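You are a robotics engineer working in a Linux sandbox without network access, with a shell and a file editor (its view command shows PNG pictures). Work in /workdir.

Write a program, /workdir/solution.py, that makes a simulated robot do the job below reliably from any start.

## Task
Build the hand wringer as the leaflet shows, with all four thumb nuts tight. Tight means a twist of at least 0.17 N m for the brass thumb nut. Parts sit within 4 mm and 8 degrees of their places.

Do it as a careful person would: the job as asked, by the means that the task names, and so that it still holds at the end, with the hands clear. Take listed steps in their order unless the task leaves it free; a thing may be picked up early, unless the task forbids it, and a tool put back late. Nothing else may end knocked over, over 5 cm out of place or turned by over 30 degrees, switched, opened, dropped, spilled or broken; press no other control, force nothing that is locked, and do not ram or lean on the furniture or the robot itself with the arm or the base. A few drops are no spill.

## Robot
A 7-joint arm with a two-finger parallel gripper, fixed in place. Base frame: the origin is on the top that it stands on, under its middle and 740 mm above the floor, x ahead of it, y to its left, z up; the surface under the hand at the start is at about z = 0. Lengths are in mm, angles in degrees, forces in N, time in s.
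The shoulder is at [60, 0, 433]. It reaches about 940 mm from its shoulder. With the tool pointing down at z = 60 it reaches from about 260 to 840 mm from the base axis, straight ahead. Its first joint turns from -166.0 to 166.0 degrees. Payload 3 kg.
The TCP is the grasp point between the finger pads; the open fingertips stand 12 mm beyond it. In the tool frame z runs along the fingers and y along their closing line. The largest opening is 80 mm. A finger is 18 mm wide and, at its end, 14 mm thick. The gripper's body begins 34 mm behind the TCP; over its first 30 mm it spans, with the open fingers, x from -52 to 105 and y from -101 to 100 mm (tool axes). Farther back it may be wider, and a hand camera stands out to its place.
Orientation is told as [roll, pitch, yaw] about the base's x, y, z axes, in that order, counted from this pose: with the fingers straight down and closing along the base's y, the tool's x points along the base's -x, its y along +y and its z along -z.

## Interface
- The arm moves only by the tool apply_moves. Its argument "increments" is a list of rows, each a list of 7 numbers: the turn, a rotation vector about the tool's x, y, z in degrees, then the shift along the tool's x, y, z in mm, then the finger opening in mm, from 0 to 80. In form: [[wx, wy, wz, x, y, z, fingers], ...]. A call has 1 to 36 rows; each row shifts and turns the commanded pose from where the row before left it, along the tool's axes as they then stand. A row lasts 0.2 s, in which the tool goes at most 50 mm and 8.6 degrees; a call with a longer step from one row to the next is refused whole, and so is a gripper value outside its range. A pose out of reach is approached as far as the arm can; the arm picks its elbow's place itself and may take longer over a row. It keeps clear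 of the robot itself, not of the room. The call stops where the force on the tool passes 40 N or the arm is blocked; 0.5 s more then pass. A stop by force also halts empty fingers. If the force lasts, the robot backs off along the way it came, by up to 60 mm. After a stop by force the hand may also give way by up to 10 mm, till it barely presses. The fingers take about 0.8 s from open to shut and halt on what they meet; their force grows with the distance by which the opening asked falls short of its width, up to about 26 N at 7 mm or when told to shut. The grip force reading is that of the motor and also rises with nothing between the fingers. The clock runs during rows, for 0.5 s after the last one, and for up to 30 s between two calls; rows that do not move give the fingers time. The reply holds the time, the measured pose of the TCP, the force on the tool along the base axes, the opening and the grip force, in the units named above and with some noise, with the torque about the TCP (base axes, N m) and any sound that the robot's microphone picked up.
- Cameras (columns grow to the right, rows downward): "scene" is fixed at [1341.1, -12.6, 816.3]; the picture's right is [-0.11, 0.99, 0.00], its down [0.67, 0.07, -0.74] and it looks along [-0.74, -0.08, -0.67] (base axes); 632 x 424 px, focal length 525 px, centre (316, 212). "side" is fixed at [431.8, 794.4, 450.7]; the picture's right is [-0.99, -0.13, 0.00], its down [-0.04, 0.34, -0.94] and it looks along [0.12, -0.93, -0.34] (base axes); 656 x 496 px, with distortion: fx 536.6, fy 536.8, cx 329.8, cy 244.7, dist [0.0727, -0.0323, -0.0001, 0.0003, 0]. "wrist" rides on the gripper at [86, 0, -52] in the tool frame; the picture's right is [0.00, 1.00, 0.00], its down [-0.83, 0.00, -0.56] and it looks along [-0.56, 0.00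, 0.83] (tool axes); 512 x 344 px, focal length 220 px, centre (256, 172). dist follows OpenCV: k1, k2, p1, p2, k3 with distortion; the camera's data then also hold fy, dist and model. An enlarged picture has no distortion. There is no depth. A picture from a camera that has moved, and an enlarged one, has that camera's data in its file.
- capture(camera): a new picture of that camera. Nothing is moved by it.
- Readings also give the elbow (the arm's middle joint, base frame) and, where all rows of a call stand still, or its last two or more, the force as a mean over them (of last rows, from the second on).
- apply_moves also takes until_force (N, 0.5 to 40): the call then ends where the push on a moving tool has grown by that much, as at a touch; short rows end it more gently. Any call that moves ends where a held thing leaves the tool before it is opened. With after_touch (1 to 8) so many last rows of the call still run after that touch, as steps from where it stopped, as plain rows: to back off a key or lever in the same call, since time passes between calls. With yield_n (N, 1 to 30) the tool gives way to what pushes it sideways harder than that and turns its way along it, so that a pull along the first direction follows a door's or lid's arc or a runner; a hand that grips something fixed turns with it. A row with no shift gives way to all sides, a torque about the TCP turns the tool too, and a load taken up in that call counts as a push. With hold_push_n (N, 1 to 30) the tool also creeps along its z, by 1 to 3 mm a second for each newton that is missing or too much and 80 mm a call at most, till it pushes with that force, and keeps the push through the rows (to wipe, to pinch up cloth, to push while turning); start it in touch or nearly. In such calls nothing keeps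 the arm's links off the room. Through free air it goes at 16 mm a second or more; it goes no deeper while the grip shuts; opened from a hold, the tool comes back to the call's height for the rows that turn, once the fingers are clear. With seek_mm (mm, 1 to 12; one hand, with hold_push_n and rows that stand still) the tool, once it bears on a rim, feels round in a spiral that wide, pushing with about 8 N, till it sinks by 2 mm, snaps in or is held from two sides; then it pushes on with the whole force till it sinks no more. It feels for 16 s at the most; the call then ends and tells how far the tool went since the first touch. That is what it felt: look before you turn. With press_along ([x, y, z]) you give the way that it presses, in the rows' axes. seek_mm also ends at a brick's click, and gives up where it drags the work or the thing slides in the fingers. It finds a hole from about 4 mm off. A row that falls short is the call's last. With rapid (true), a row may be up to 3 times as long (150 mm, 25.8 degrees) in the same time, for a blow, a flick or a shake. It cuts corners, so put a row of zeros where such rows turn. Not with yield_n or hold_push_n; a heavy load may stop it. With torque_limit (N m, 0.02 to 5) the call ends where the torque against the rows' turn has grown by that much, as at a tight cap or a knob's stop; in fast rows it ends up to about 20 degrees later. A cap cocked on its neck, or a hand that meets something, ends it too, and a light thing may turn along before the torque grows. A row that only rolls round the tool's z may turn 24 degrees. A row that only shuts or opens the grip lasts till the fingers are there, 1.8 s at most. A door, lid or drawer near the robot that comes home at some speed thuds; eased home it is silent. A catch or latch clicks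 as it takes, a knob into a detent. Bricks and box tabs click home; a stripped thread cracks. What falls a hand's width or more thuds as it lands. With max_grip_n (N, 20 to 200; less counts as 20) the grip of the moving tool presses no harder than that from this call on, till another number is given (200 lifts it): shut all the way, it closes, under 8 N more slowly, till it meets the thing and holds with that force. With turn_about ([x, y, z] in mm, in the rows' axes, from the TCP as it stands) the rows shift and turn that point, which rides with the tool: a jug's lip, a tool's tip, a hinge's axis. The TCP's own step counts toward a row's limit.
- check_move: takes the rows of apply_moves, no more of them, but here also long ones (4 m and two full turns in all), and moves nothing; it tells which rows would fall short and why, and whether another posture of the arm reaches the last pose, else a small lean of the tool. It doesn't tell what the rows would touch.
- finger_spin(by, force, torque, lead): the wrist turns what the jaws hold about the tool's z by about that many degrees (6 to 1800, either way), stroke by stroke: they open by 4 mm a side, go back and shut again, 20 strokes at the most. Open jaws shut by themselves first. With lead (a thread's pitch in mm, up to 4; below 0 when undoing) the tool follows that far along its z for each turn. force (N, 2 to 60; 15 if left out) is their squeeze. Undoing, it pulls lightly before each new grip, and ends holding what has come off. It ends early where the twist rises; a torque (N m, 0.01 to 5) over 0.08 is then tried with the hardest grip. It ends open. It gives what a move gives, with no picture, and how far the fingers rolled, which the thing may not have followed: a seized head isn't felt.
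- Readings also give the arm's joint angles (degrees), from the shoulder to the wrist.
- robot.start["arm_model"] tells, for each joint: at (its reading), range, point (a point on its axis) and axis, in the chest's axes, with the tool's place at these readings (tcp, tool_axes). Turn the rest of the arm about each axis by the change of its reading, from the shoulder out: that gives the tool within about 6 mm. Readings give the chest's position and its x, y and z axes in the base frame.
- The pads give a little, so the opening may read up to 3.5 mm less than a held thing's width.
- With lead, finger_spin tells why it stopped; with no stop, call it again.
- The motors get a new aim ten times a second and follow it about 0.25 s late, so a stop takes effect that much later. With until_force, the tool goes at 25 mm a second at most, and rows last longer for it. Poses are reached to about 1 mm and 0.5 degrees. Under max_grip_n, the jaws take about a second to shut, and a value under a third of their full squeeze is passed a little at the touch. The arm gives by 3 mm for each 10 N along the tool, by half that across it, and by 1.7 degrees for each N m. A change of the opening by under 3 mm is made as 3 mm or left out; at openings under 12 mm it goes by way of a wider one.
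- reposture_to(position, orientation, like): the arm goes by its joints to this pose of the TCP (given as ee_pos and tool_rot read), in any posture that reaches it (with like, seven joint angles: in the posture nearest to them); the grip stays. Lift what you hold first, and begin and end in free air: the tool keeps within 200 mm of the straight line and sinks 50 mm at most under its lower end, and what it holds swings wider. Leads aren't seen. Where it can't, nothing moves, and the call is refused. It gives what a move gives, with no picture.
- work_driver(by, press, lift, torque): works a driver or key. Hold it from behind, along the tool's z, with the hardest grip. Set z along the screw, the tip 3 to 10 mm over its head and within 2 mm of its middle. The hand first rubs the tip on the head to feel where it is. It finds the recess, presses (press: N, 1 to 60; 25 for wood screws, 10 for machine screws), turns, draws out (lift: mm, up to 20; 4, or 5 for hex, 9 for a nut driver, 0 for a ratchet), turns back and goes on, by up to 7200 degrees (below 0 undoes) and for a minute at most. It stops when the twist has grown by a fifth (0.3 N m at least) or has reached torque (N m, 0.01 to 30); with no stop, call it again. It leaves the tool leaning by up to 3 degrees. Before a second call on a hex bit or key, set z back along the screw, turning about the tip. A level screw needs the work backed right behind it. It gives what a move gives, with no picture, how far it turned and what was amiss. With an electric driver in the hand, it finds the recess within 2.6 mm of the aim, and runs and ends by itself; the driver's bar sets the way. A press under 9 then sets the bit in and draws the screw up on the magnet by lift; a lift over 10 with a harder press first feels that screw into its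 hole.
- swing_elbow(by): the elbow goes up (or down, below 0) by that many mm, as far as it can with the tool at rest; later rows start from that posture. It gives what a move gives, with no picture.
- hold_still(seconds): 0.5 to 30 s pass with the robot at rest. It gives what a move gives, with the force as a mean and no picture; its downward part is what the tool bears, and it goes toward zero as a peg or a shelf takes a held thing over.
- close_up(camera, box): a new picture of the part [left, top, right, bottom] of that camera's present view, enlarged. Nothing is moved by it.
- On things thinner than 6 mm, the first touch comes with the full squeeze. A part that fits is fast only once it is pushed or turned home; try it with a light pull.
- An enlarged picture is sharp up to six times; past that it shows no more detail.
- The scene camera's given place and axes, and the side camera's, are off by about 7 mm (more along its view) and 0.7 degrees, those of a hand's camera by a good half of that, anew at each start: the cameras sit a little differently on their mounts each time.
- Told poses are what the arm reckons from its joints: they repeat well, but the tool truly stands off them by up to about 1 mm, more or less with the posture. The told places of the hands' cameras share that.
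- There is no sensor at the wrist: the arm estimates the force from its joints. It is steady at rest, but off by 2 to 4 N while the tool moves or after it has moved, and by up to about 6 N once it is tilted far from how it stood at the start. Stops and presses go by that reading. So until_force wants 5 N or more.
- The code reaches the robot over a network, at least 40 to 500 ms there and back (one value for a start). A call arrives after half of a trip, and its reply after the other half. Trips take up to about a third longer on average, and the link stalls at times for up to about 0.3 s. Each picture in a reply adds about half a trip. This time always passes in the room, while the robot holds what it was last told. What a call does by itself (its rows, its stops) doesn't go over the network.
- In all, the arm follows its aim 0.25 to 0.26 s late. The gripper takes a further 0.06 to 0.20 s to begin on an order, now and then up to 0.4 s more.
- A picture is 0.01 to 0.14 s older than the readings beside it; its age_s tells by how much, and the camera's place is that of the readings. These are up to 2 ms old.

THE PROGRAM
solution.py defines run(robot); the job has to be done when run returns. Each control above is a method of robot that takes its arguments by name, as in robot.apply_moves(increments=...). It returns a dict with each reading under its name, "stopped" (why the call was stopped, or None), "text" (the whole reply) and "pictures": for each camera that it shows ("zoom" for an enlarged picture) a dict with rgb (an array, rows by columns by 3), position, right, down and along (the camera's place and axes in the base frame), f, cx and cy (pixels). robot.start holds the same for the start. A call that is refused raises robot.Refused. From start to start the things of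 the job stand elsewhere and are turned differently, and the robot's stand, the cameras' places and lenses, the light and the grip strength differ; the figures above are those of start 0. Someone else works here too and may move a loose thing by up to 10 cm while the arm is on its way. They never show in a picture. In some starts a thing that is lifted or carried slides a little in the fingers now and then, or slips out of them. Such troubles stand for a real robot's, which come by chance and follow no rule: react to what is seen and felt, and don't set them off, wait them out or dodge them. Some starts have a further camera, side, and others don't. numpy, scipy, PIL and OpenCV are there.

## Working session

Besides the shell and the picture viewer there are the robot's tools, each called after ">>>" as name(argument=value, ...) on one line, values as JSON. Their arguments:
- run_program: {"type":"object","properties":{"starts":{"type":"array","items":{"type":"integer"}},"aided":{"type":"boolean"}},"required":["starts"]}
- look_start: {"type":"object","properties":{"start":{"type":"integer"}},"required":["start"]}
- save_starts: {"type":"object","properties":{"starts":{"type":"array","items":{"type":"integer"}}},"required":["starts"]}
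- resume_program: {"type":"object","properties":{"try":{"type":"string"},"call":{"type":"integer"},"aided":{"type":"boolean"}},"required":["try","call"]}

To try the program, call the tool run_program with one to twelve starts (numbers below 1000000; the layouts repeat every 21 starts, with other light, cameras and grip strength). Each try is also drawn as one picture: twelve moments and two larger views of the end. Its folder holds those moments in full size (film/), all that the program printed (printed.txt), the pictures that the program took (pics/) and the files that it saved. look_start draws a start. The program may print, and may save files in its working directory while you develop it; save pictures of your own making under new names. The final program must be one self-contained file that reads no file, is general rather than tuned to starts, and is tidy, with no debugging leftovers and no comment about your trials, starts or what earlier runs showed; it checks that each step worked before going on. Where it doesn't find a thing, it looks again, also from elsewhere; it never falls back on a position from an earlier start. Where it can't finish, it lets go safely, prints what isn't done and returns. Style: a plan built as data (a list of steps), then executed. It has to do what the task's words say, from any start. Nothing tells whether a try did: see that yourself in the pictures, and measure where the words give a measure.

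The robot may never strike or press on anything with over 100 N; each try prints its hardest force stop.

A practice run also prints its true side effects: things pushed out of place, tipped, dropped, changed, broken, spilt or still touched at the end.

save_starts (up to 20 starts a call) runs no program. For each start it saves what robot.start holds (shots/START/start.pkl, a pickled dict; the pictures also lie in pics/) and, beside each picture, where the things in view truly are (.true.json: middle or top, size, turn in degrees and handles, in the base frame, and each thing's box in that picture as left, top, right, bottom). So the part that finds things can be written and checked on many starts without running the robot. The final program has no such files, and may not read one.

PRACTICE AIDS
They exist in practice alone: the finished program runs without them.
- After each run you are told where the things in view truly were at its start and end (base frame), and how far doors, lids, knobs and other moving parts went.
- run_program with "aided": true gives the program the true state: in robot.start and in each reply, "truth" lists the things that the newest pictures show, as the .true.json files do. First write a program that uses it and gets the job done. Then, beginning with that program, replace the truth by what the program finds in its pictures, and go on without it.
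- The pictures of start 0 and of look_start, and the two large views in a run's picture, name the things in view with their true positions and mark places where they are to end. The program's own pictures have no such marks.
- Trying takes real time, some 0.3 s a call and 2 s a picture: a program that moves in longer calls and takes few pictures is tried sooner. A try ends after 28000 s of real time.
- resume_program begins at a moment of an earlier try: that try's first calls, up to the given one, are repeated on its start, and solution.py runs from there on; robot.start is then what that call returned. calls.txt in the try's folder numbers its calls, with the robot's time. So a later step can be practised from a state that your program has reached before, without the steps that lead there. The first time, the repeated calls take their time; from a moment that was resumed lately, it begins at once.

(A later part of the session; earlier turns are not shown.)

```bash
cd /workdir && cat src/10_geometry.py src/20_parts.py
```

```text
"""Builds the hand wringer that the leaflet shows.

Every part is a small model of boxes and rods. The models are fitted to the wrist camera's pictures to
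find the parts, on the table and in the jaws, and they keep the arm's moves clear of everything.
"""
import collections
import contextlib
import functools
import itertools
from dataclasses import dataclass
from typing import NamedTuple

import cv2
import numpy as np
from scipy.optimize import least_squares
from scipy.spatial import ConvexHull
from scipy.spatial.transform import Rotation

# ---------------------------------------------------------------- poses (4 x 4, mm and degrees)

X, Y, Z = np.eye(3)
DOWN = np.diag([-1.0, 1.0, -1.0])


def spin(vector):
    """The rotation matrix of a rotation vector in degrees."""
    return cv2.Rodrigues(np.radians(np.asarray(vector, float)))[0]


def spin_of(matrix):
    return Rotation.from_matrix(matrix[:3, :3]).as_rotvec(degrees=True)


def pose(at=(0, 0, 0), turn=None):
    T = np.eye(4)
    T[:3, 3] = at
    if turn is not None:
        T[:3, :3] = turn
    return T


def flat(x, y, z=0.0, yaw=0.0):
    return pose((x, y, z), spin(yaw * Z))


def twist(v):
    return pose(v[:3], spin(v[3:6]))


def inverse(T):
    return pose(-T[:3, :3].T @ T[:3, 3], T[:3, :3].T)


def carry(T, points):
    return np.asarray(points, float) @ T[:3, :3].T + T[:3, 3]


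def shifted(T, by):
    return pose(T[:3, 3] + by, T[:3, :3])


def yaw_of(T):
    return np.degrees(np.arctan2(T[1, 0], T[0, 0]))


def levelled(T, z):
    return flat(T[0, 3], T[1, 3], z, yaw_of(T))


def wrap(angle, period=360.0):
    return (angle + period / 2) % period - period / 2


def apart(A, B):
    """The distance and the angle between two poses."""
    return np.linalg.norm(A[:3, 3] - B[:3, 3]), np.linalg.norm(spin_of(inverse(A) @ B))


def between(A, B, share):
    return pose(A[:3, 3] + share * (B[:3, 3] - A[:3, 3]), A[:3, :3] @ spin(share * spin_of(inverse(A) @ B)))


class Shape:
    """A body made of boxes and rods, with the edges that a camera can see on it."""

    def __init__(self, step=1.5):
        self.step = step
        self.boxes, self.rods, self.outlined = [], [], []
        self.points, self.tangents = np.zeros((0, 3)), np.zeros((0, 3))

    def _add(self, points, tangents):
        self.points = np.vstack([self.points, points])
        self.tangents = np.vstack([self.tangents, np.broadcast_to(tangents, points.shape)])

    def _along(self, a, b):
        length = np.linalg.norm(b - a)
        count = int(np.clip(length / self.step, 1, 10 + length / (4 * self.step)))
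        return a + np.outer((np.arange(count) + 0.75) / (count + 0.5), b - a), (b - a) / length

    def line(self, a, b):
        self._add(*self._along(np.array(a, float), np.array(b, float)))

    def rectangle(self, x0, x1, y0, y1, z):
        corners = [(x0, y0, z), (x1, y0, z), (x1, y1, z), (x0, y1, z)]
        for k in range(4):
            self.line(corners[k - 1], corners[k])

    def circle(self, centre, radius, axis=2):
        angle = np.linspace(0, 2 * np.pi, max(16, int(2 * np.pi * radius / self.step)), endpoint=False)
        u, v = np.eye(3)[(axis + 1) % 3], np.eye(3)[(axis + 2) % 3]
        cos, sin = np.cos(angle)[:, None], np.sin(angle)[:, None]
        self._add(np.array(centre) + radius * (cos * u + sin * v), cos * v - sin * u)

    def box(self, xs, ys, zs, top=False, uprights=False):
        self.boxes.append(np.sort([xs, ys, zs], axis=1).T.astype(float))
        if top:
            self.rectangle(*xs, *ys, zs[1])
        if uprights:
            for x in xs:
                for y in ys:
                    self.line((x, y, zs[0]), (x, y, zs[1]))

    def bar(self, xs, ys, zs, inset, drop):
        """A box whose upper and lower edges are chamfered."""
        (x0, x1), (y0, y1) = sorted(xs), sorted(ys)
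        self.box(xs, ys, (zs[0] + drop, zs[1] - drop), top=True, uprights=True)
        self.box((x0 + inset, x1 - inset), (y0 + inset, y1 - inset), zs, top=True)
        self.rectangle(x0, x1, y0, y1, zs[0] + drop)

    def rod(self, start, axis, length, radius, outline=True):
        """A cylinder that runs from start along one of the body's axes."""
        rod = (np.array(start, float) + min(length, 0) * np.eye(3)[axis], axis, abs(length), radius)
        self.rods.append(rod)
        if outline:
            self.outlined.append(rod)

    def skin(self):
        """Points spread over the body's surfaces."""
        def spread(low, high):
            return np.linspace(low, high, int(np.clip((high - low) / 3.5 + 2, 2, 36)))

        points = []
        for low, high in self.boxes:
            grid = np.stack(np.meshgrid(*map(spread, low, high)), -1).reshape(-1, 3)
            points.append(grid[((grid == low) | (grid == high)).any(1)])
        for start, axis, length, radius in self.rods:
            u, v, w = np.roll(np.eye(3), -axis - 1, 0)
            angle = spread(0, 2 * np.pi * radius)[:, None] / radius
            ring = radius * (np.cos(angle) * u + np.sin(angle) * v)
            points += [start + ring + h * w for h in spread(0, length)]
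            points += [start + ring / 2 + h * w for h in (0, length)]
        return np.vstack(points)

    def hull(self):
        """The points at which the body stands out farthest."""
        return self.skin[ConvexHull(self.skin).vertices]

    def face(self):
        """Some points of the upper surface, away from its rim."""
        points = self.skin[np.random.default_rng(0).permutation(len(self.skin))[:600]]
        return (points[self.distance(points + 2 * Z) > 1.0][:60] * (0.85, 0.85, 1))

    def corners(self):
        """The corners of the box round the whole body."""
        return np.array(list(itertools.product(*zip(self.skin.min(0), self.skin.max(0)))))

    def edges(self, eye):
        """Edge points and their directions, with the outlines of the rods as seen from eye."""
        points, tangents = [self.points], [self.tangents]
        for start, axis, length, radius in self.outlined:
            e = np.eye(3)[axis]
            u = (eye - start) * (1 - e)
            distance = max(np.linalg.norm(u), 1e-6)
            cos = min(radius / distance, 1.0)
            for side in (-1, 1):
                a = start + radius / distance * (cos * u + side * np.sqrt(1 - cos * cos) * np.cross(e, u))
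                line, tangent = self._along(a, a + length * e)
                points.append(line)
                tangents.append(np.broadcast_to(tangent, line.shape))
        return np.vstack(points), np.vstack(tangents)

    def hides(self, points, eye, slack=0.25):
        """Which of the points this body covers, seen from eye; both in the body's frame."""
        way = eye - points
        way = np.where(np.abs(way) < 1e-9, 1e-9, way)
        hidden = np.zeros(len(points), bool)
        for low, high in self.boxes:
            a, b = (low + slack - points) / way, (high - slack - points) / way
            hidden |= np.maximum(np.minimum(a, b).max(1), 0) < np.minimum(np.maximum(a, b).min(1), 1)
        for start, axis, length, radius in self.rods:
            across = np.arange(3) != axis
            p, w = (points - start)[:, across], way[:, across]
            ww, pw = (w * w).sum(1), (p * w).sum(1)
            square = pw * pw - ww * ((p * p).sum(1) - (radius - slack) ** 2)
            root = np.sqrt(np.maximum(square, 0))
            a = (start[axis] + slack - points[:, axis]) / way[:, axis]
            b = a + (length - 2 * slack) / way[:, axis]
            enter = np.maximum(np.maximum(np.minimum(a, b), (-pw - root) / ww), 0)
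            hidden |= (square > 0) & (enter < np.minimum(np.minimum(np.maximum(a, b), (root - pw) / ww), 1))
        return hidden

    def solids(self):
        """Boxes and rods alike: the order of their axes, their middles, their half sizes and their radii."""
        solids = [((0, 1, 2), (low + high) / 2, (high - low) / 2, 0) for low, high in self.boxes]
        for start, axis, length, radius in self.rods:
            order = np.roll((0, 1, 2), -axis - 1)
            solids.append((order, start[order] + length / 2 * Z, length / 2 * Z, radius))
        order, *sizes = map(np.array, zip(*solids))
        return order.T, *(size.T[..., None].astype(np.float32) for size in sizes)

    def distance(self, points):
        """The signed distance of each point from the body."""
        def join(a, b):
            return np.sqrt(np.maximum(a, 0) ** 2 + np.maximum(b, 0) ** 2) + np.minimum(np.maximum(a, b), 0)

        order, middles, halves, radii = self.solids
        u, v, w = np.abs(points.T.astype(np.float32)[order] - middles) - halves
        return join(join(u, v) - radii, w).min(0)

    def patches(self):
        """The skin in patches that reach 14 mm from their middles: the middles, and the patch of each point."""
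        cells, patch = np.unique(np.round(self.skin / 16), axis=0, return_inverse=True)
        return 16 * cells, patch.ravel()

    def gap(self, other, place, most):
        """How far another body at this place in the body's frame keeps from it, up to most."""
        corners = carry(place, other.corners)
        if (corners.max(0) < self.corners[0] - most).any() or (corners.min(0) > self.corners[-1] + most).any():
            return most
        middles, patch = other.patches
        rough = self.distance(carry(place, middles))
        near = rough - 14 < min(most, rough.min() + 14)
        return self.distance(carry(place, other.skin[near[patch]])).min(initial=most)


# ---------------------------------------------------------------- the parts, the hand and the furniture

SIDES = (-1, 1)
STUD_TOP = 150.0
ROLLER_PITCH = 72.0


def frame_shape():
    s = Shape(2.0)
    s.box((-132, 132), (-75, 75), (0, 8))
    s.box((-130, 130), (-73, 73), (8, 10))
    s.rectangle(-131.7, 131.7, -74.7, 74.7, 8.6)
    for a in SIDES:
        s.box((a * 105, a * 119), (-12.4, 12.4), (10, 20), top=True)
        s.line((a * 105, -34, 10), (a * 105, 34, 10))
        s.box((-40, 40), (a * 28.5, a * 32.5), (10, 14))
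        s.box((a * 92.5, a * 96.5), (-15, 15), (10, 14))
        for b in SIDES:
            s.box((a * 105, a * 119), (b * 12.4, b * 34), (10, 122), top=True, uprights=True)
            s.box((a * 106.7, a * 117.3), (b * 14.1, b * 32.3), (121, 125.2), top=True)
            s.rod((a * 112, b * 25, 125.2), 2, 22.8, 3.0)
            s.rod((a * 112, b * 25, 147), 2, 3, 2.0, outline=False)
            s.circle((a * 112, b * 25, STUD_TOP), 2.0)
            s.rod((a * 70, b * 54, 10), 2, 38, 8.1)
            s.circle((a * 70, b * 54, 48), 8.1)
            s.rod((a * 70, b * 54, 48), 2, 7, 3.5)
            s.rod((a * 70, b * 54, 54), 2, 3, 2.6, outline=False)
            s.circle((a * 70, b * 54, 57), 2.6)
    return s


def tray_shape():
    s = Shape(2.0)
    s.box((-90, 90), (-26, 26), (0, 3))
    for a in SIDES:
        s.box((a * 89, a * 92), (-26, 26), (1.5, 13))
        s.box((-90, 90), (a * 25, a * 28), (1.5, 13))
        for x, y, z in ((91.7, 27.7, 13.3), (89.2, 25.2, 13.6), (91.7, 27.7, 1.0)):
            s.line((a * x, -21, z), (a * x, 21, z))
            s.line((-85, a * y, z), (85, a * y, z))
    return s


def block_shape(upper):
    s = Shape(1.0)
    s.bar((-7.45, 7.45), (-12, 12), (0, 14), 0.45, 0.7)
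    for a in SIDES:
        s.bar((a * 7.45, a * 11.4), (-17, 17), (3, 14) if upper else (0, 11), 0.45, 0.7)
    if upper:
        s.rod((0, 0, 14), 2, 6.5, 2.95)
        s.circle((0, 0, 22), 2.25)
    return s


def roller_shape(crank):
    s = Shape(2.0)
    s.rod((-96, 0, 0), 0, 192, 18)
    for a in SIDES:
        s.circle((a * 96, 0, 0), 18, axis=0)
        for start, end, radius in ((97, 104, 14), (104, 118.5, 12)):
            s.rod((a * start, 0, 0), 0, a * (end - start), radius)
            s.circle((a * end, 0, 0), radius, axis=0)
    if crank:
        s.rod((119, 0, 0), 0, 21, 5)
        s.rod((142, 0, 0), 0, 4, 36)
        s.rod((148, 0, -26), 0, 28, 7, outline=False)
        for x, radius in ((140, 34), (142, 36), (146, 36)):
            s.circle((x, 0, 0), radius, axis=0)
    return s


def ring_shape(radius, height, chamfer, hole):
    s = Shape(1.0)
    s.rod((0, 0, chamfer), 2, height - 2 * chamfer, radius)
    s.rod((0, 0, 0), 2, height, radius - chamfer, outline=False)
    for r, z in ((radius, chamfer), (radius, height - chamfer), (radius - chamfer, height), (hole, height)):
        s.circle((0, 0, z), r)
    return s


def plate_shape(x, y, holes, radius):
    s = Shape(1.5)
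    s.box((-x, x), (-y, y), (0.3, 9.9), top=True, uprights=True)
    s.rectangle(-x, x, -y, y, 0.3)
    for a in SIDES:
        s.circle((*(a * np.array(holes)), 10), radius)
    return s


def rack_shape():
    s = Shape()
    s.box((-64, 64), (-8, 8), (0, 12))
    for a in SIDES:
        s.box((a * 64, a * 76), (-62, 62), (0, 22))
        for y in (-62, -17, 10, 55):
            s.box((a * 64, a * 76), (y, y + 7), (22, 35))
    return s


def leaflet_shape():
    """A leaning sheet on a prop; y runs back from its lower edge."""
    s = Shape(5.0)
    corners = [(-210, 0, 2), (210, 0, 2), (210, 151, 263), (-210, 151, 263)]
    for k in range(4):
        s.line(corners[k - 1], corners[k])
    for y in range(0, 150, 10):
        s.box((-210, 210), (y + 10, y + 22), (1.74 * y, 1.74 * y + 17))
    s.box((-210, 210), (150, 165), (0, 260))
    return s


def stand_shape():
    """The robot's own foot and column."""
    s = Shape()
    s.box((-190, 149), (-130, 216), (66, 101))
    s.box((-100, 132), (-95, 95), (101, 125))
    for x, z, length, radius in ((0, 0, 12, 122), (0, 12, 54, 110), (60, 101, 140, 72), (60, 241, 260, 64)):
        s.rod((x, 0, z), 2, length, radius, outline=False)
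    return s


@functools.cache
def hand_shape(opening, whole=True):
    """The gripper in the tool's frame: its fingers alone, or whole with the camera and the wrist."""
    s = Shape()
    for a in SIDES:
        for inner, outer, z0, z1 in ((0, 14, -6, 12), (8, 18, -10, -5), (10, 21, -14, -10), (12, 24, -18, -14),
                                     (14, 26.5, -34, -18)):
            s.box((-9, 9), (a * (opening / 2 + inner), a * (opening / 2 + outer)), (z0, z1))
    if whole:
        for xs, half, zs in (((-19, 19), 101, (-48, -34)), ((-25, 25), 103, (-140, -48)), ((-32, 32), 35, (-100, -62)),
                             ((-53, -31), 16, (-93, -56)), ((24, 80), 8, (-106, -68)),
                             ((74, 106), 16, (-64, -43)), ((78, 118), 16, (-90, -58))):
            s.box(xs, (-half, half), zs)
        s.rod((0, 0, -100), 2, -180, 50, outline=False)
    return s


@dataclass(eq=False)
class Grip:
    """The tool's pose in a part's frame, and the same without its roll about the part's x."""
    tool: np.ndarray
    upright: np.ndarray
    width: float
    pitch: float
    cost: float


def grips(width, yaws, tips, pitches=(0, 15, -15, 30, 40, 48, 55), shifts=(0,), rolls=(0,), cost=0.0):
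    """Ways to hold a part, the first of each choice being the best.

    The finger tips stand at the height tips; pitch raises the camera's side, and shift moves the
    jaws toward that side.
    """
    found = []
    for yaw, pitch, shift, roll in itertools.product(yaws, pitches, shifts, rolls):
        height = tips + 12 * np.cos(np.radians(pitch)) + 9 * abs(np.sin(np.radians(pitch)))
        tool = flat(0, 0, 0, yaw) @ pose((-shift, 0, height), DOWN @ spin(pitch * Y))
        found.append(Grip(twist((0, 0, 0, roll, 0, 0)) @ tool, tool, width, pitch,
                          cost + abs(pitch - pitches[0]) + abs(shift - shifts[0]) + 2 * abs(roll)))
    return found


@dataclass(eq=False)
class Kind:
    """period is the turn after which a part looks the same (0 if round); it lies at the height rest."""
    name: str
    shape: Shape
    colour: tuple = ()
    period: float = 180
    grips: tuple = ()
    rest: float = 0.0

    @property
    def size(self):
        return np.ptp(self.shape.corners, axis=0).max()


# Colours beside the table's: the ranges of log(red / green), log(green / blue) and log(green).
GREEN = ((-3, -0.15), (0.02, 1), (-3, 0.3))
BLUE = ((-3, -0.2), (-2, -0.12), (-2, 0.5))
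RED = ((0.55, 3), (-0.4, 0.4), (-3, 0.5))
BRASS = ((-0.1, 0.55), (0.42, 3), (-2, 2))
BLACK = ((-0.13, 0.13), (-0.15, 0.2), (-4, -0.55))
WOOD = ((0.01, 0.25), (0.13, 0.42), (-0.1, 1))
PALE = ((-0.09, 0.1), (-0.1, 0.26), (0.18, 2))
GLARE = 238  # the red and the green of brass that mirrors a lamp

ALONG, ACROSS, ROUND = (0, 180), (90, -90), range(0, 360, 15)
LEANS = (0, 6, -6, 11, -11)

FRAME = Kind("frame", frame_shape(), GREEN)
RACK = Kind("rack", rack_shape())
LEAFLET = Kind("leaflet", leaflet_shape(), PALE, 360)
STAND = Kind("stand", stand_shape())
TRAY = Kind("drip tray", tray_shape(), PALE, 180, grips(56, ALONG, 4.5, (20, 30, 10, 42), (0, 10, 27, -15, -28, -45, -65)))
LOWER_BLOCK = Kind("lower block", block_shape(False), BRASS, 180,
                   grips(22.8, ACROSS, 2.5) + grips(34, ALONG, 2.5, cost=20))
UPPER_BLOCK = Kind("upper block", block_shape(True), BLACK, 180,
                   grips(22.8, ACROSS, 6.5) + grips(34, ALONG, 4.5, cost=20))
CRANK_ROLLER = Kind("crank roller", roller_shape(True), PALE, 360,
                    grips(36, (180,), -10, (25, 12, 35), (18, 3, 33), LEANS)
                    + grips(36, (0,), -10, (25, 12, 35), (-18, -3, -33), LEANS), 40)
TOP_ROLLER = Kind("top roller", roller_shape(False), BLUE, 180, grips(36, ALONG, -10, (25, 12, 35), (0, 20, -20), LEANS), 40)
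BUFFER = Kind("rubber buffer", ring_shape(9.48, 16, 1.2, 4.46), RED, 0, grips(19, ROUND, 3.5))
YOKE = Kind("yoke", plate_shape(8.85, 35.9, (0, 25), 3.7), GREEN, 180,
            grips(18, ACROSS, 2.5) + grips(18, ACROSS, 2.5, shifts=(24, -24), cost=60) + grips(72, ALONG, 2.5, cost=60))
NUT = Kind("thumb nut", ring_shape(11.8, 14, 0.8, 3.45), BRASS, 0, grips(23.5, ROUND, 3.5))
BOARD = Kind("feed board", plate_shape(94.8, 18.85, (70, 0), 4.1), WOOD, 180,
             grips(38, ALONG, 3.5, (0, 15), (0, 15, -15, 35, -35)))
ROLLERS = (CRANK_ROLLER, TOP_ROLLER)
HAULS = grips(36, ALONG, -10, (0, 20, -15, 35), (0, 25, -25, 48, -48, 89, -89), (0, 7, -7, 14, -14))  # on the top roller, to draw the rack


@dataclass(eq=False)
class Thing:
    """A thing at its place; seat is its place on the frame, once it is built in."""
    kind: Kind
    place: np.ndarray
    seat: np.ndarray = None


@dataclass
class Load:
    """A thing in the jaws, its pose in the tool's frame, and where it lay."""
    thing: Thing
    in_hand: np.ndarray
    grip: Grip = None
    origin: np.ndarray = None


class Setback(Exception):
    """A step went otherwise than planned."""
```

```bash
cd /workdir && cat src/30_vision.py src/40_arm.py
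```

```text
# ---------------------------------------------------------------- fitting shapes to pictures

def in_sight(points, eye, bodies):
    """Which of the points none of the bodies (shapes and their places) hides from the eye."""
    seen = np.ones(len(points), bool)
    for shape, place in bodies:
        into = inverse(place)
        local, local_eye = carry(into, points), carry(into, eye)
        near = seen & ((np.maximum(local, local_eye) > shape.corners[0]) & (np.minimum(local, local_eye) < shape.corners[-1])).all(1)
        if near.any():
            seen[near] = ~shape.hides(local[near], local_eye)
    return seen


class View:
    """A picture and its camera; mount is the correction to the camera's told place.

    table holds the table's hues. fill tells for each pixel how much it looks like what is sought, and covers are
    the bodies that may hide that.
    """

    def __init__(self, picture, mount=np.eye(4)):
        self.rgb = np.asarray(picture["rgb"])
        self.f, self.centre = picture["f"], np.array([picture["cx"], picture["cy"]]) - 0.5
        axes = np.array([picture["right"], picture["down"], picture["along"]], float).T
        self.told = pose(picture["position"], Rotation.from_matrix(axes).as_matrix())
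        self.camera = self.told @ mount
        self.size = np.array(self.rgb.shape[1::-1])
        self.tone = cv2.GaussianBlur(np.sqrt(self.rgb.astype(np.float32) + 6), (0, 0), 0.8)
        self.grain = 1.5 * np.median(np.linalg.norm(self.tone[:, 2:] - self.tone[:, :-2], axis=2)) / 2 + 0.02
        self.table, self.fill, self.covers = None, None, []

    def pixels(self, points):
        """Pixels of points given in the camera's frame."""
        return self.centre + self.f * points[..., :2] / np.maximum(points[..., 2:], 1.0)

    def project(self, points):
        return self.pixels(carry(inverse(self.camera), points))

    def on_level(self, pixels, z):
        """Where the rays through these pixels meet the level z."""
        flat_rays = (np.asarray(pixels, float) - self.centre) / self.f
        rays = np.concatenate([flat_rays, np.ones_like(flat_rays[..., :1])], -1) @ self.camera[:3, :3].T
        return self.camera[:3, 3] + rays * (z - self.camera[2, 3]) / np.minimum(rays[..., 2:], -1e-3)

    def inside(self, pixels, margin=0):
        return ((pixels >= margin) & (pixels <= self.size - 1 - margin)).all(-1)

    def hues(self):
        """log(red / green), log(green / blue) and log(green) of each pixel."""
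        red, green, blue = cv2.split(np.log(cv2.GaussianBlur(self.rgb.astype(np.float32), (0, 0), 0.7) + 8))
        return cv2.merge([red - green, green - blue, green])

    def gauge(self, table, bodies):
        """Finds how light the table, which has about these hues, is round each pixel; the bodies are left out."""
        pixels = np.stack(np.meshgrid(*(np.arange(4, n, 8) for n in self.size)), -1)
        hues, free = self.hues[4::8, 4::8], np.ones(self.rgb.shape[:2], bool)
        for shape, place in bodies:
            free &= ~self.silhouette(shape, place, 3)
        free = free[4::8, 4::8] & (np.abs(hues[..., :2] - table[:2]) < 0.08).all(-1)
        nodes, samples = self.on_level(pixels[1::4, 1::4], 0), self.on_level(pixels[free], 0)
        lights = np.r_[hues[free][:, 2], table[2]]
        near = np.linalg.norm(nodes[..., None, :] - samples, axis=-1) < 100
        order = np.argsort(lights)
        sums = np.concatenate([near, np.full((*near.shape[:2], 1), 12)], -1)[..., order].cumsum(-1)
        light = lights[order][(sums < sums[..., -1:] / 2).sum(-1)].astype(np.float32)
        self.table = np.dstack(np.broadcast_arrays(*table[:2], cv2.resize(light, self.size.tolist()))).astype(np.float32)

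    def likeness(self, colour):
        """How much each pixel looks like a colour, from 0 to 1."""
        (low, high), hues = np.array(colour, np.float32).T, self.hues - self.table
        like = np.clip(0.5 + (np.minimum(hues - low, high - hues) / np.float32([0.06, 0.06, 0.2])).min(2), 0, 1)
        if colour is BRASS:
            like[self.rgb[..., :2].min(2) > GLARE] = 1
        return like

    def shows(self, points):
        """Which of the points are in the picture and not covered."""
        return self.inside(self.project(points)) & in_sight(points, self.camera[:3, 3], self.covers)

    def sample(self, image, pixels):
        pixels = pixels.astype(np.float32)
        return cv2.remap(image, pixels[..., 0], pixels[..., 1], cv2.INTER_LINEAR, borderMode=cv2.BORDER_REPLICATE)

    def cover(self, bodies):
        """Names the bodies (shapes and their places) that may hide what is looked for."""
        self.covers = []
        for shape, place in bodies:
            pixels = self.project(carry(place, shape.corners))
            if (pixels.max(0) > 0).all() and (pixels.min(0) < self.size).all():
                self.covers.append((shape, place))

    def outline(self, shape, to_camera, margin=3):
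        """The edge points of a shape that are in sight, their pixels and the edges' normals there."""
        eye = inverse(to_camera)[:3, 3]
        points, tangents = shape.edges(eye)
        seen = carry(to_camera, points)
        pixels = self.pixels(seen)
        along = self.pixels(carry(to_camera, points + 0.1 * tangents)) - pixels
        length = np.linalg.norm(along, axis=1)
        keep = self.inside(pixels, margin) & (seen[:, 2] > 20) & (length > 0.02 * self.f / np.abs(seen[:, 2]))
        keep[keep] = ~shape.hides(points[keep], eye)
        keep[keep] = in_sight(carry(self.camera, seen[keep]), self.camera[:3, 3], self.covers)
        along = along[keep] / length[keep, None]
        return points[keep], pixels[keep], np.stack([-along[:, 1], along[:, 0]], 1)

    def profiles(self, pixels, normals, reach):
        """How sharply the picture changes across each edge point, from -reach to reach pixels beside it."""
        steps = np.arange(-reach - 1, reach + 2)[None, :, None]
        along = np.stack([normals[:, 1], -normals[:, 0]], 1)
        strip = sum(self.sample(self.tone, (pixels + k * along)[:, None] + steps * normals[:, None]) for k in (-1.5, 0, 1.5))
        return np.linalg.norm(strip[:, 2:] - strip[:, :-2], axis=2) / (6 * self.grain)

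    def outward(self, shape, to_camera, points, pixels, normals):
        """For the edge points on a shape's silhouette, which way of the normal leads off it (1 or -1); else 0."""
        back, aside = inverse(to_camera), 0.9 * normals / carry(to_camera, points)[:, 2:]
        rays = np.vstack([(pixels - self.centre) / self.f + side * aside for side in SIDES])
        hit = shape.hides(carry(back, 2000 * np.c_[rays, np.ones(len(rays))]), back[:3, 3], 0).reshape(2, -1)
        return hit[0].astype(int) - hit[1]

    def ridges(self, pixels, normals, outward, reach):
        """The candidates for an edge beside each point: their offsets and their weights, from 0 to 1.

        A silhouette edge counts little where the sought colour lies outside it.
        """
        g = self.profiles(pixels, normals, reach + 3)
        left, middle, right = g[:, 2:-4], g[:, 3:-3], g[:, 4:-2]
        peak = (middle >= left) & (middle > right)
        offsets = np.arange(-reach, reach + 1) + peak * 0.5 * (right - left) / np.maximum(2 * middle - left - right, 1e-6)
        height = np.maximum(middle - 0.7 * np.minimum(g[:, :-6], g[:, 6:]), 0) ** 2
        fill = self.sample(self.fill, pixels[:, None] + np.arange(-reach - 3, reach + 4)[None, :, None] * normals[:, None])
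        wrong = np.maximum(outward[:, None] * (fill[:, 6:] - fill[:, :-6]), 0)
        return offsets, peak * height / (height + 4.0) * (1 - 0.95 * wrong)

    def edge_maps(self, scale):
        """For each of eight directions, how much like an edge across it the picture is, shrunk by scale."""
        tone = cv2.resize(self.tone, None, fx=1 / scale, fy=1 / scale, interpolation=cv2.INTER_AREA)
        gx, gy = (cv2.Sobel(tone, cv2.CV_32F, *order, scale=1 / 8) for order in ((1, 0), (0, 1)))
        slopes = np.array([np.linalg.norm(gx * np.cos(a) + gy * np.sin(a), axis=2) for a in np.arange(8) * np.pi / 8])
        square = np.maximum(slopes - 1.5 * np.roll(slopes, 4, 0), 0) ** 2
        maps = (square / (square + max(0.25, 2 * self.grain / scale) ** 2)).astype(np.float32)
        return np.pad([cv2.GaussianBlur(m, (0, 0), 0.7) for m in maps], ((0, 0), (1, 1), (1, 1)))

    def silhouette(self, shape, place, margin=0):
        """Which pixels the hull of a shape takes up, widened by margin pixels."""
        mask = np.zeros(self.rgb.shape[:2], np.uint8)
        outline = cv2.convexHull(np.clip(self.project(carry(place, shape.hull)), -5000, 5000).astype(np.int32))
        cv2.fillPoly(mask, [outline], 1)
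        cv2.polylines(mask, [outline], True, 1, 2 * margin + 1)
        return mask > 0


def grid(spans, step):
    """All shifts up to the spans, step apart."""
    return np.stack(np.meshgrid(*(step * np.arange(-int(s / step), int(s / step) + 1) for s in spans)), -1).reshape(-1, len(spans))


def search(shape, view, places, shifts, step, keep=5):
    """The places, each moved by any of the shifts (step mm apart), at which the shape best fits edges and colour."""
    into = inverse(view.camera)
    per_mm = view.f / carry(into, places[0][:3, 3])[2]
    scale = max(1.0, 0.6 * step * per_mm)
    maps = view.edge_maps(scale)
    limit = np.array(maps.shape[:0:-1]) - 1
    moves = (shifts @ into[:3, :3].T).astype(np.float32)[:, None]
    found = []
    for place in places:
        outline = view.outline(shape, into @ place, margin=-len(view.rgb) / 2)
        count = len(outline[0])
        if count < 8:
            continue
        points, pixels, normals = (part[np.linspace(0, count - 1, min(count, 140)).astype(int)] for part in outline)
        outward = view.outward(shape, into @ place, points, pixels, normals)
        bins = np.round(np.arctan2(normals[:, 1], normals[:, 0]) * 8 / np.pi).astype(int) % 8
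        pixels = view.pixels(carry(into @ place, points).astype(np.float32) + moves)
        cells = np.clip((pixels + 0.5) / scale + 1, 0, limit).astype(int)
        scores = maps[bins, cells[..., 1], cells[..., 0]].mean(1)
        scores += view.sample(view.fill, view.pixels(carry(into @ place, shape.face).astype(np.float32) + moves)).mean(1) / 2
        off = outward[:, None] * normals * (1 + 0.6 * step * per_mm)
        scores += (view.sample(view.fill, pixels - off) - view.sample(view.fill, pixels + off)).sum(1) / (np.abs(outward).sum() + 5) / 2
        found += [(scores[k], shifted(place, shifts[k])) for k in np.argsort(scores)[-12:]]
    best = []
    for _, place in sorted(found, key=lambda pair: -pair[0]):
        if len(best) < keep and all(np.abs(carry(place - other, shape.corners)).max() > 1.6 * step for other in best):
            best.append(place)
    return best


def adjust(shape, views, to_camera, sigma, reach):
    """Finds the parameters x, near 0 as sigma tells, with which the shape lies on the edges in the views.

    to_camera(x, k) gives the shape's pose in the camera of view k, up to reach mm off at first.
    Returns x and the share of the shape's edges that were found.
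    """
    sigma = np.asarray(sigma, float)
    x = np.zeros(len(sigma))
    found = count = 0
    for blur in np.r_[reach / 2 * 0.65 ** np.arange(7), 0, 0]:
        normal, pull = np.diag(1 / sigma ** 2), -x / sigma ** 2
        found = count = 0
        for k, view in enumerate(views):
            into = to_camera(x, k)
            points, pixels, normals = view.outline(shape, into)
            if len(points) < 4:
                continue
            width = np.clip(blur * view.f / carry(into, points)[:, 2], 0.9, 12)
            outward = view.outward(shape, into, points, pixels, normals)
            offsets, weights = view.ridges(pixels, normals, outward, int(2.5 * width.max()) + 1)
            found += (weights * (np.abs(offsets) < 1.5)).max(1).sum()
            count += len(points)
            weights = weights * np.exp(-0.5 * (offsets / width[:, None]) ** 2)
            total = weights.sum(1)
            miss = (weights * offsets).sum(1) / (total + 1e-6)
            trust = total / (total + 0.3) / (1.0 + width) ** 2
            J = np.stack([((view.pixels(carry(to_camera(x + step, k), points)) - pixels) * normals).sum(1) * 100
                          for step in 0.01 * np.eye(len(x))], 1)
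            normal += J.T @ (J * trust[:, None])
            pull += J.T @ (miss * trust)
        x += np.linalg.solve(normal, pull)
    return x, found / (count + 10)


# ---------------------------------------------------------------- the arm

class Arm:
    """The arm's kinematics, its readings and its moves; aim is the pose that it was last told."""

    def __init__(self, robot):
        self.robot = robot
        model, start = robot.start["arm_model"], robot.start
        chest = pose(start["chest position"], np.array(start["chest axes"], float).T)
        self.at, self.points = np.array(model["at"], float), carry(chest, model["point"])
        self.axes = np.array(model["axis"], float) @ chest[:3, :3].T
        self.axes /= np.linalg.norm(self.axes, axis=1, keepdims=True)
        self.end = chest @ pose(model["tcp"], Rotation.from_matrix(np.array(model["tool_axes"], float).T).as_matrix())
        self.low, self.high = np.array(model["range"], float).T + [[2], [-2]]
        self.low[3], self.low[4], self.high[4] = 35, -100, 100
        self.opening = 80.0
        self.read(start, np.eye(4))

    def read(self, reply, aim):
        self.tool = pose(reply["ee_pos"], Rotation.from_euler("xyz", reply["tool_rot"], degrees=True).as_matrix() @ DOWN)
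        self.joints, self.width = np.array(reply["joint angles"], float), reply["width"]
        distance, angle = apart(aim, self.tool)
        self.aim = self.tool if reply["stopped"] or distance > 1.5 or angle > 1 else aim
        self.reply = reply
        return reply["stopped"]

    def forward(self, joints):
        """The tool's pose at these joint angles, and a point and the direction of each joint's axis."""
        turn, shift = np.eye(3), np.zeros(3)
        points, axes = np.zeros((7, 3)), np.zeros((7, 3))
        for k in range(7):
            points[k], axes[k] = turn @ self.points[k] + shift, turn @ self.axes[k]
            turn = turn @ spin(self.axes[k] * (joints[k] - self.at[k]))
            shift = points[k] - turn @ self.points[k]
        return pose(shift, turn) @ self.end, points, axes

    def solve(self, goal, joints):
        """Joint angles near the given ones that reach the goal with the elbow upright, or None."""
        def error(q):
            tool, points, axes = self.forward(q)
            turn = cv2.Rodrigues(goal[:3, :3] @ tool[:3, :3].T)[0].ravel()
            jacobian = np.radians(np.vstack([np.cross(axes, tool[:3, 3] - points).T, 300 * axes.T]))
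            return np.r_[goal[:3, 3] - tool[:3, 3], 300 * turn], jacobian

        q, damping, stiffness = np.clip(joints, self.low, self.high), 0.3, np.array([1, 1, 1, 1, 4, 1, 1.0])
        q[0], q[2] = q[0] + q[2] * np.cos(np.radians(q[1])), 0
        miss, jacobian = error(q)
        for _ in range(40):
            if miss @ miss < 0.01:
                return q
            free = np.array([1, 1, 0, 1, 1, 1, 1.0])
            for _ in range(3):
                J = jacobian * free
                step = np.linalg.solve(J.T @ J + np.diag(damping * stiffness), J.T @ miss)
                stuck = ((q <= self.low) & (step < 0)) | ((q >= self.high) & (step > 0))
                if not stuck.any():
                    break
                free[stuck] = 0
            trial = np.clip(q + step * min(1, 25 / (np.abs(step).max() + 1e-9)), self.low, self.high)
            new_miss, new_jacobian = error(trial)
            if new_miss @ new_miss < 0.99 * miss @ miss:
                q, miss, jacobian, damping = trial, new_miss, new_jacobian, max(damping / 4, 1e-3)
            elif damping > 100:
                break
            else:
                damping *= 20
        return None

    def posture(self, goal):
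        """Joint angles that reach the goal with the elbow upright, or None."""
        wrist = carry(goal, (0, 0, -207)) - self.points[0]
        bearing = np.degrees(np.arctan2(wrist[1], wrist[0]))
        middle = (self.low[6] + self.high[6]) / 2
        roll = middle + wrap(bearing - np.degrees(np.arctan2(-goal[0, 1], goal[1, 1])) - middle)
        return self.solve(goal, np.array([bearing, 25, 0, 115, 0, 40, roll]))

    def at_ease(self, joints):
        """Whether every joint has some play left."""
        return np.minimum(joints - self.low, self.high - joints).min() > 5

    def balls(self, joints):
        """The centres of balls of LINK_RADIUS that cover the elbow and the forearm."""
        _, points, axes = self.forward(joints)
        forearm = [points[4] - along * axes[4] for along in (0, 70, 140, 210, 280)]
        return np.array([points[3], points[5] + 55 * axes[5], points[5] - 55 * axes[5], *forearm])

    def height(self, joints):
        """How high the elbow or the forearm stands."""
        return self.balls(joints)[:, 2].max()

    def slide(self, goal, mm=40.0, opening=None, **options):
        """Moves the tool straight to the goal, mm a row; returns why it was stopped, if it was."""
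        self.opening = self.opening if opening is None else float(opening)
        distance, angle = apart(self.aim, goal)
        count = int(max(distance / mm, angle / min(8, mm / 3))) + 1
        poses = [between(self.aim, goal, k / count) for k in range(count + 1)]
        steps = [inverse(a) @ b for a, b in zip(poses, poses[1:])]
        rows = [[*spin_of(step).tolist(), *step[:3, 3].tolist(), self.opening] for step in steps]
        for k in range(0, count, 36):
            if self.read(self.robot.apply_moves(increments=rows[k:k + 36], **options), poses[min(k + 36, count)]):
                break
        return self.reply["stopped"]

    def swing(self, joints):
        """Moves to a posture by the joints; returns why it was stopped, if it was."""
        goal = self.forward(joints)[0]
        angles = Rotation.from_matrix(goal[:3, :3] @ DOWN).as_euler("xyz", degrees=True)
        try:
            return self.read(self.robot.reposture_to(position=goal[:3, 3].tolist(), orientation=angles.tolist(),
                                                     like=joints.tolist()), goal)
        except self.robot.Refused as refusal:
            return str(refusal)

    def settle(self):
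        self.read(self.robot.hold_still(seconds=0.5), self.aim)

    def jaws(self, opening):
        self.opening = float(opening)
        self.read(self.robot.apply_moves(increments=[[0, 0, 0, 0, 0, 0, self.opening]]), self.aim)


# ---------------------------------------------------------------- what stands where, and ways between

LINK_RADIUS = 66.0
HEADROOM = 785.0  # the elbow stays this low, for the shelf over the bench
WALL = 260.0


class Scene:
    """The things that are known, and how far the arm keeps from them."""

    def __init__(self, arm, things):
        self.arm, self.things = arm, list(things)

    def all_of(self, kind):
        return [thing for thing in self.things if thing.kind is kind]

    @property
    def frame(self):
        return self.all_of(FRAME)[0]

    def loose(self, kind):
        return [thing for thing in self.all_of(kind) if thing.seat is None]

    def add(self, thing):
        """Notes a thing; the rack lies under the two rollers, with its y toward the top roller."""
        self.things.append(thing)
        rollers = [roller for kind in ROLLERS for roller in self.loose(kind)]
        if len(rollers) == 2 and not self.all_of(RACK):
            crank, top = (roller.place for roller in rollers)
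            side = np.sign((inverse(top) @ crank)[1, 3])
            self.things.append(Thing(RACK, levelled(top @ flat(0, side * ROLLER_PITCH / 2, 0, 90 + 90 * side), 0)))

    def move_frame(self, place):
        self.frame.place = place
        for thing in self.things:
            if thing.seat is not None:
                thing.place = place @ thing.seat

    def gap(self, shape, place, skip=(), table=True):
        """How far a body keeps from the things and from the table, up to 30 mm."""
        gap = min(30.0, carry(place, shape.hull)[:, 2].min()) if table else 30.0
        into = inverse(place)
        for thing in self.things:
            if thing not in skip and gap > -1:
                gap = shape.gap(thing.kind.shape, into @ thing.place, gap)
        return gap

    def elbow_room(self, joints):
        """How far the elbow and the forearm keep from the stand, the leaflet and the wall behind it."""
        balls = self.arm.balls(joints)
        gaps = [STAND.shape.distance(balls[1:5]).min() + 12]
        for leaflet in self.all_of(LEAFLET):
            points = carry(inverse(leaflet.place), balls)
            gaps += [LEAFLET.shape.distance(points).min(), WALL - points[:, 1].max()]
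        return min(gaps) - LINK_RADIUS

    def clearance(self, joints, opening, load=None):
        """How far the arm, the hand and the load keep from everything."""
        tool, skip = self.arm.forward(joints)[0], [load.thing] if load else []
        gap = min(self.elbow_room(joints), self.gap(hand_shape(round(opening)), tool, skip))
        return min(gap, self.gap(load.thing.kind.shape, tool @ load.in_hand, skip)) if load else gap

    def climb(self, joints, height, room):
        """Postures on a way of straight lines from this one up to the height, or None; room tells a posture's clearance."""
        arm = self.arm
        tool = arm.forward(joints)[0]
        outward = (tool[:3, 3] - arm.points[0]) * (1, 1, 0)
        outward /= np.linalg.norm(outward)
        rise, wanted = (height - tool[2, 3]) * Z, min(10, room(joints) - 1)
        bends = [(), (rise / 3,), (rise * 2 / 3,), (-60 * tool[:3, 2],), (40 * outward,), (80 * outward,)]
        for bend, out in itertools.product(bends, (0, 40, 80, 130)):
            corners, postures = [tool, *(shifted(tool, shift) for shift in (*bend, rise + out * outward))], [joints]
            for a, b in zip(corners, corners[1:]):
                count, q = int(apart(a, b)[0] / 12) + 1, postures[-1]
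                for k in range(count):
                    q = arm.solve(between(a, b, (k + 1) / count), q)
                    if q is None or room(q) < wanted:
                        break
                else:
                    postures.append(q)
                    continue
                break
            else:
                return postures
        return None

    def route(self, goal, opening, load=None):
        """A way to the goal posture: postures to slide up through, and postures to swing to and slide down through."""
        arm = self.arm

        def room(joints):
            return self.clearance(joints, opening, load)

        @functools.cache
        def column(end, height):
            joints = (arm.joints, goal)[end]
            if not height:
                return [joints] if room(joints) > 14 else None
            return self.climb(joints, height, room) if arm.forward(joints)[0][2, 3] < height - 20 else None

        def swing_is_free(a, b):
            floor = min(arm.forward(a)[0][2, 3], arm.forward(b)[0][2, 3]) - 40
            count = int(np.abs((b - a) * (1, 1, 1, 1, 0.6, 0.6, 0.4)).max() / 1.5) + 2
            ends = np.array([room(a), room(b)])
            for share in sorted(np.arange(1, count) / count, key=lambda s: abs(s - 0.5)):
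                joints = a + share * (b - a)
                wanted = min(22, (ends - 2 + count * np.array([share, 1 - share])).min())
                if arm.forward(joints)[0][2, 3] < floor or arm.height(joints) > HEADROOM + 4 or room(joints) < wanted:
                    return False
            return True

        for heights in sorted(itertools.product((0, 215, 290, 370), repeat=2), key=lambda pair: (max(pair), sum(pair))):
            up, down = column(0, heights[0]), column(1, heights[1])
            if up and down and swing_is_free(up[-1], down[-1]):
                return up[1:], down[::-1]
        return None
```

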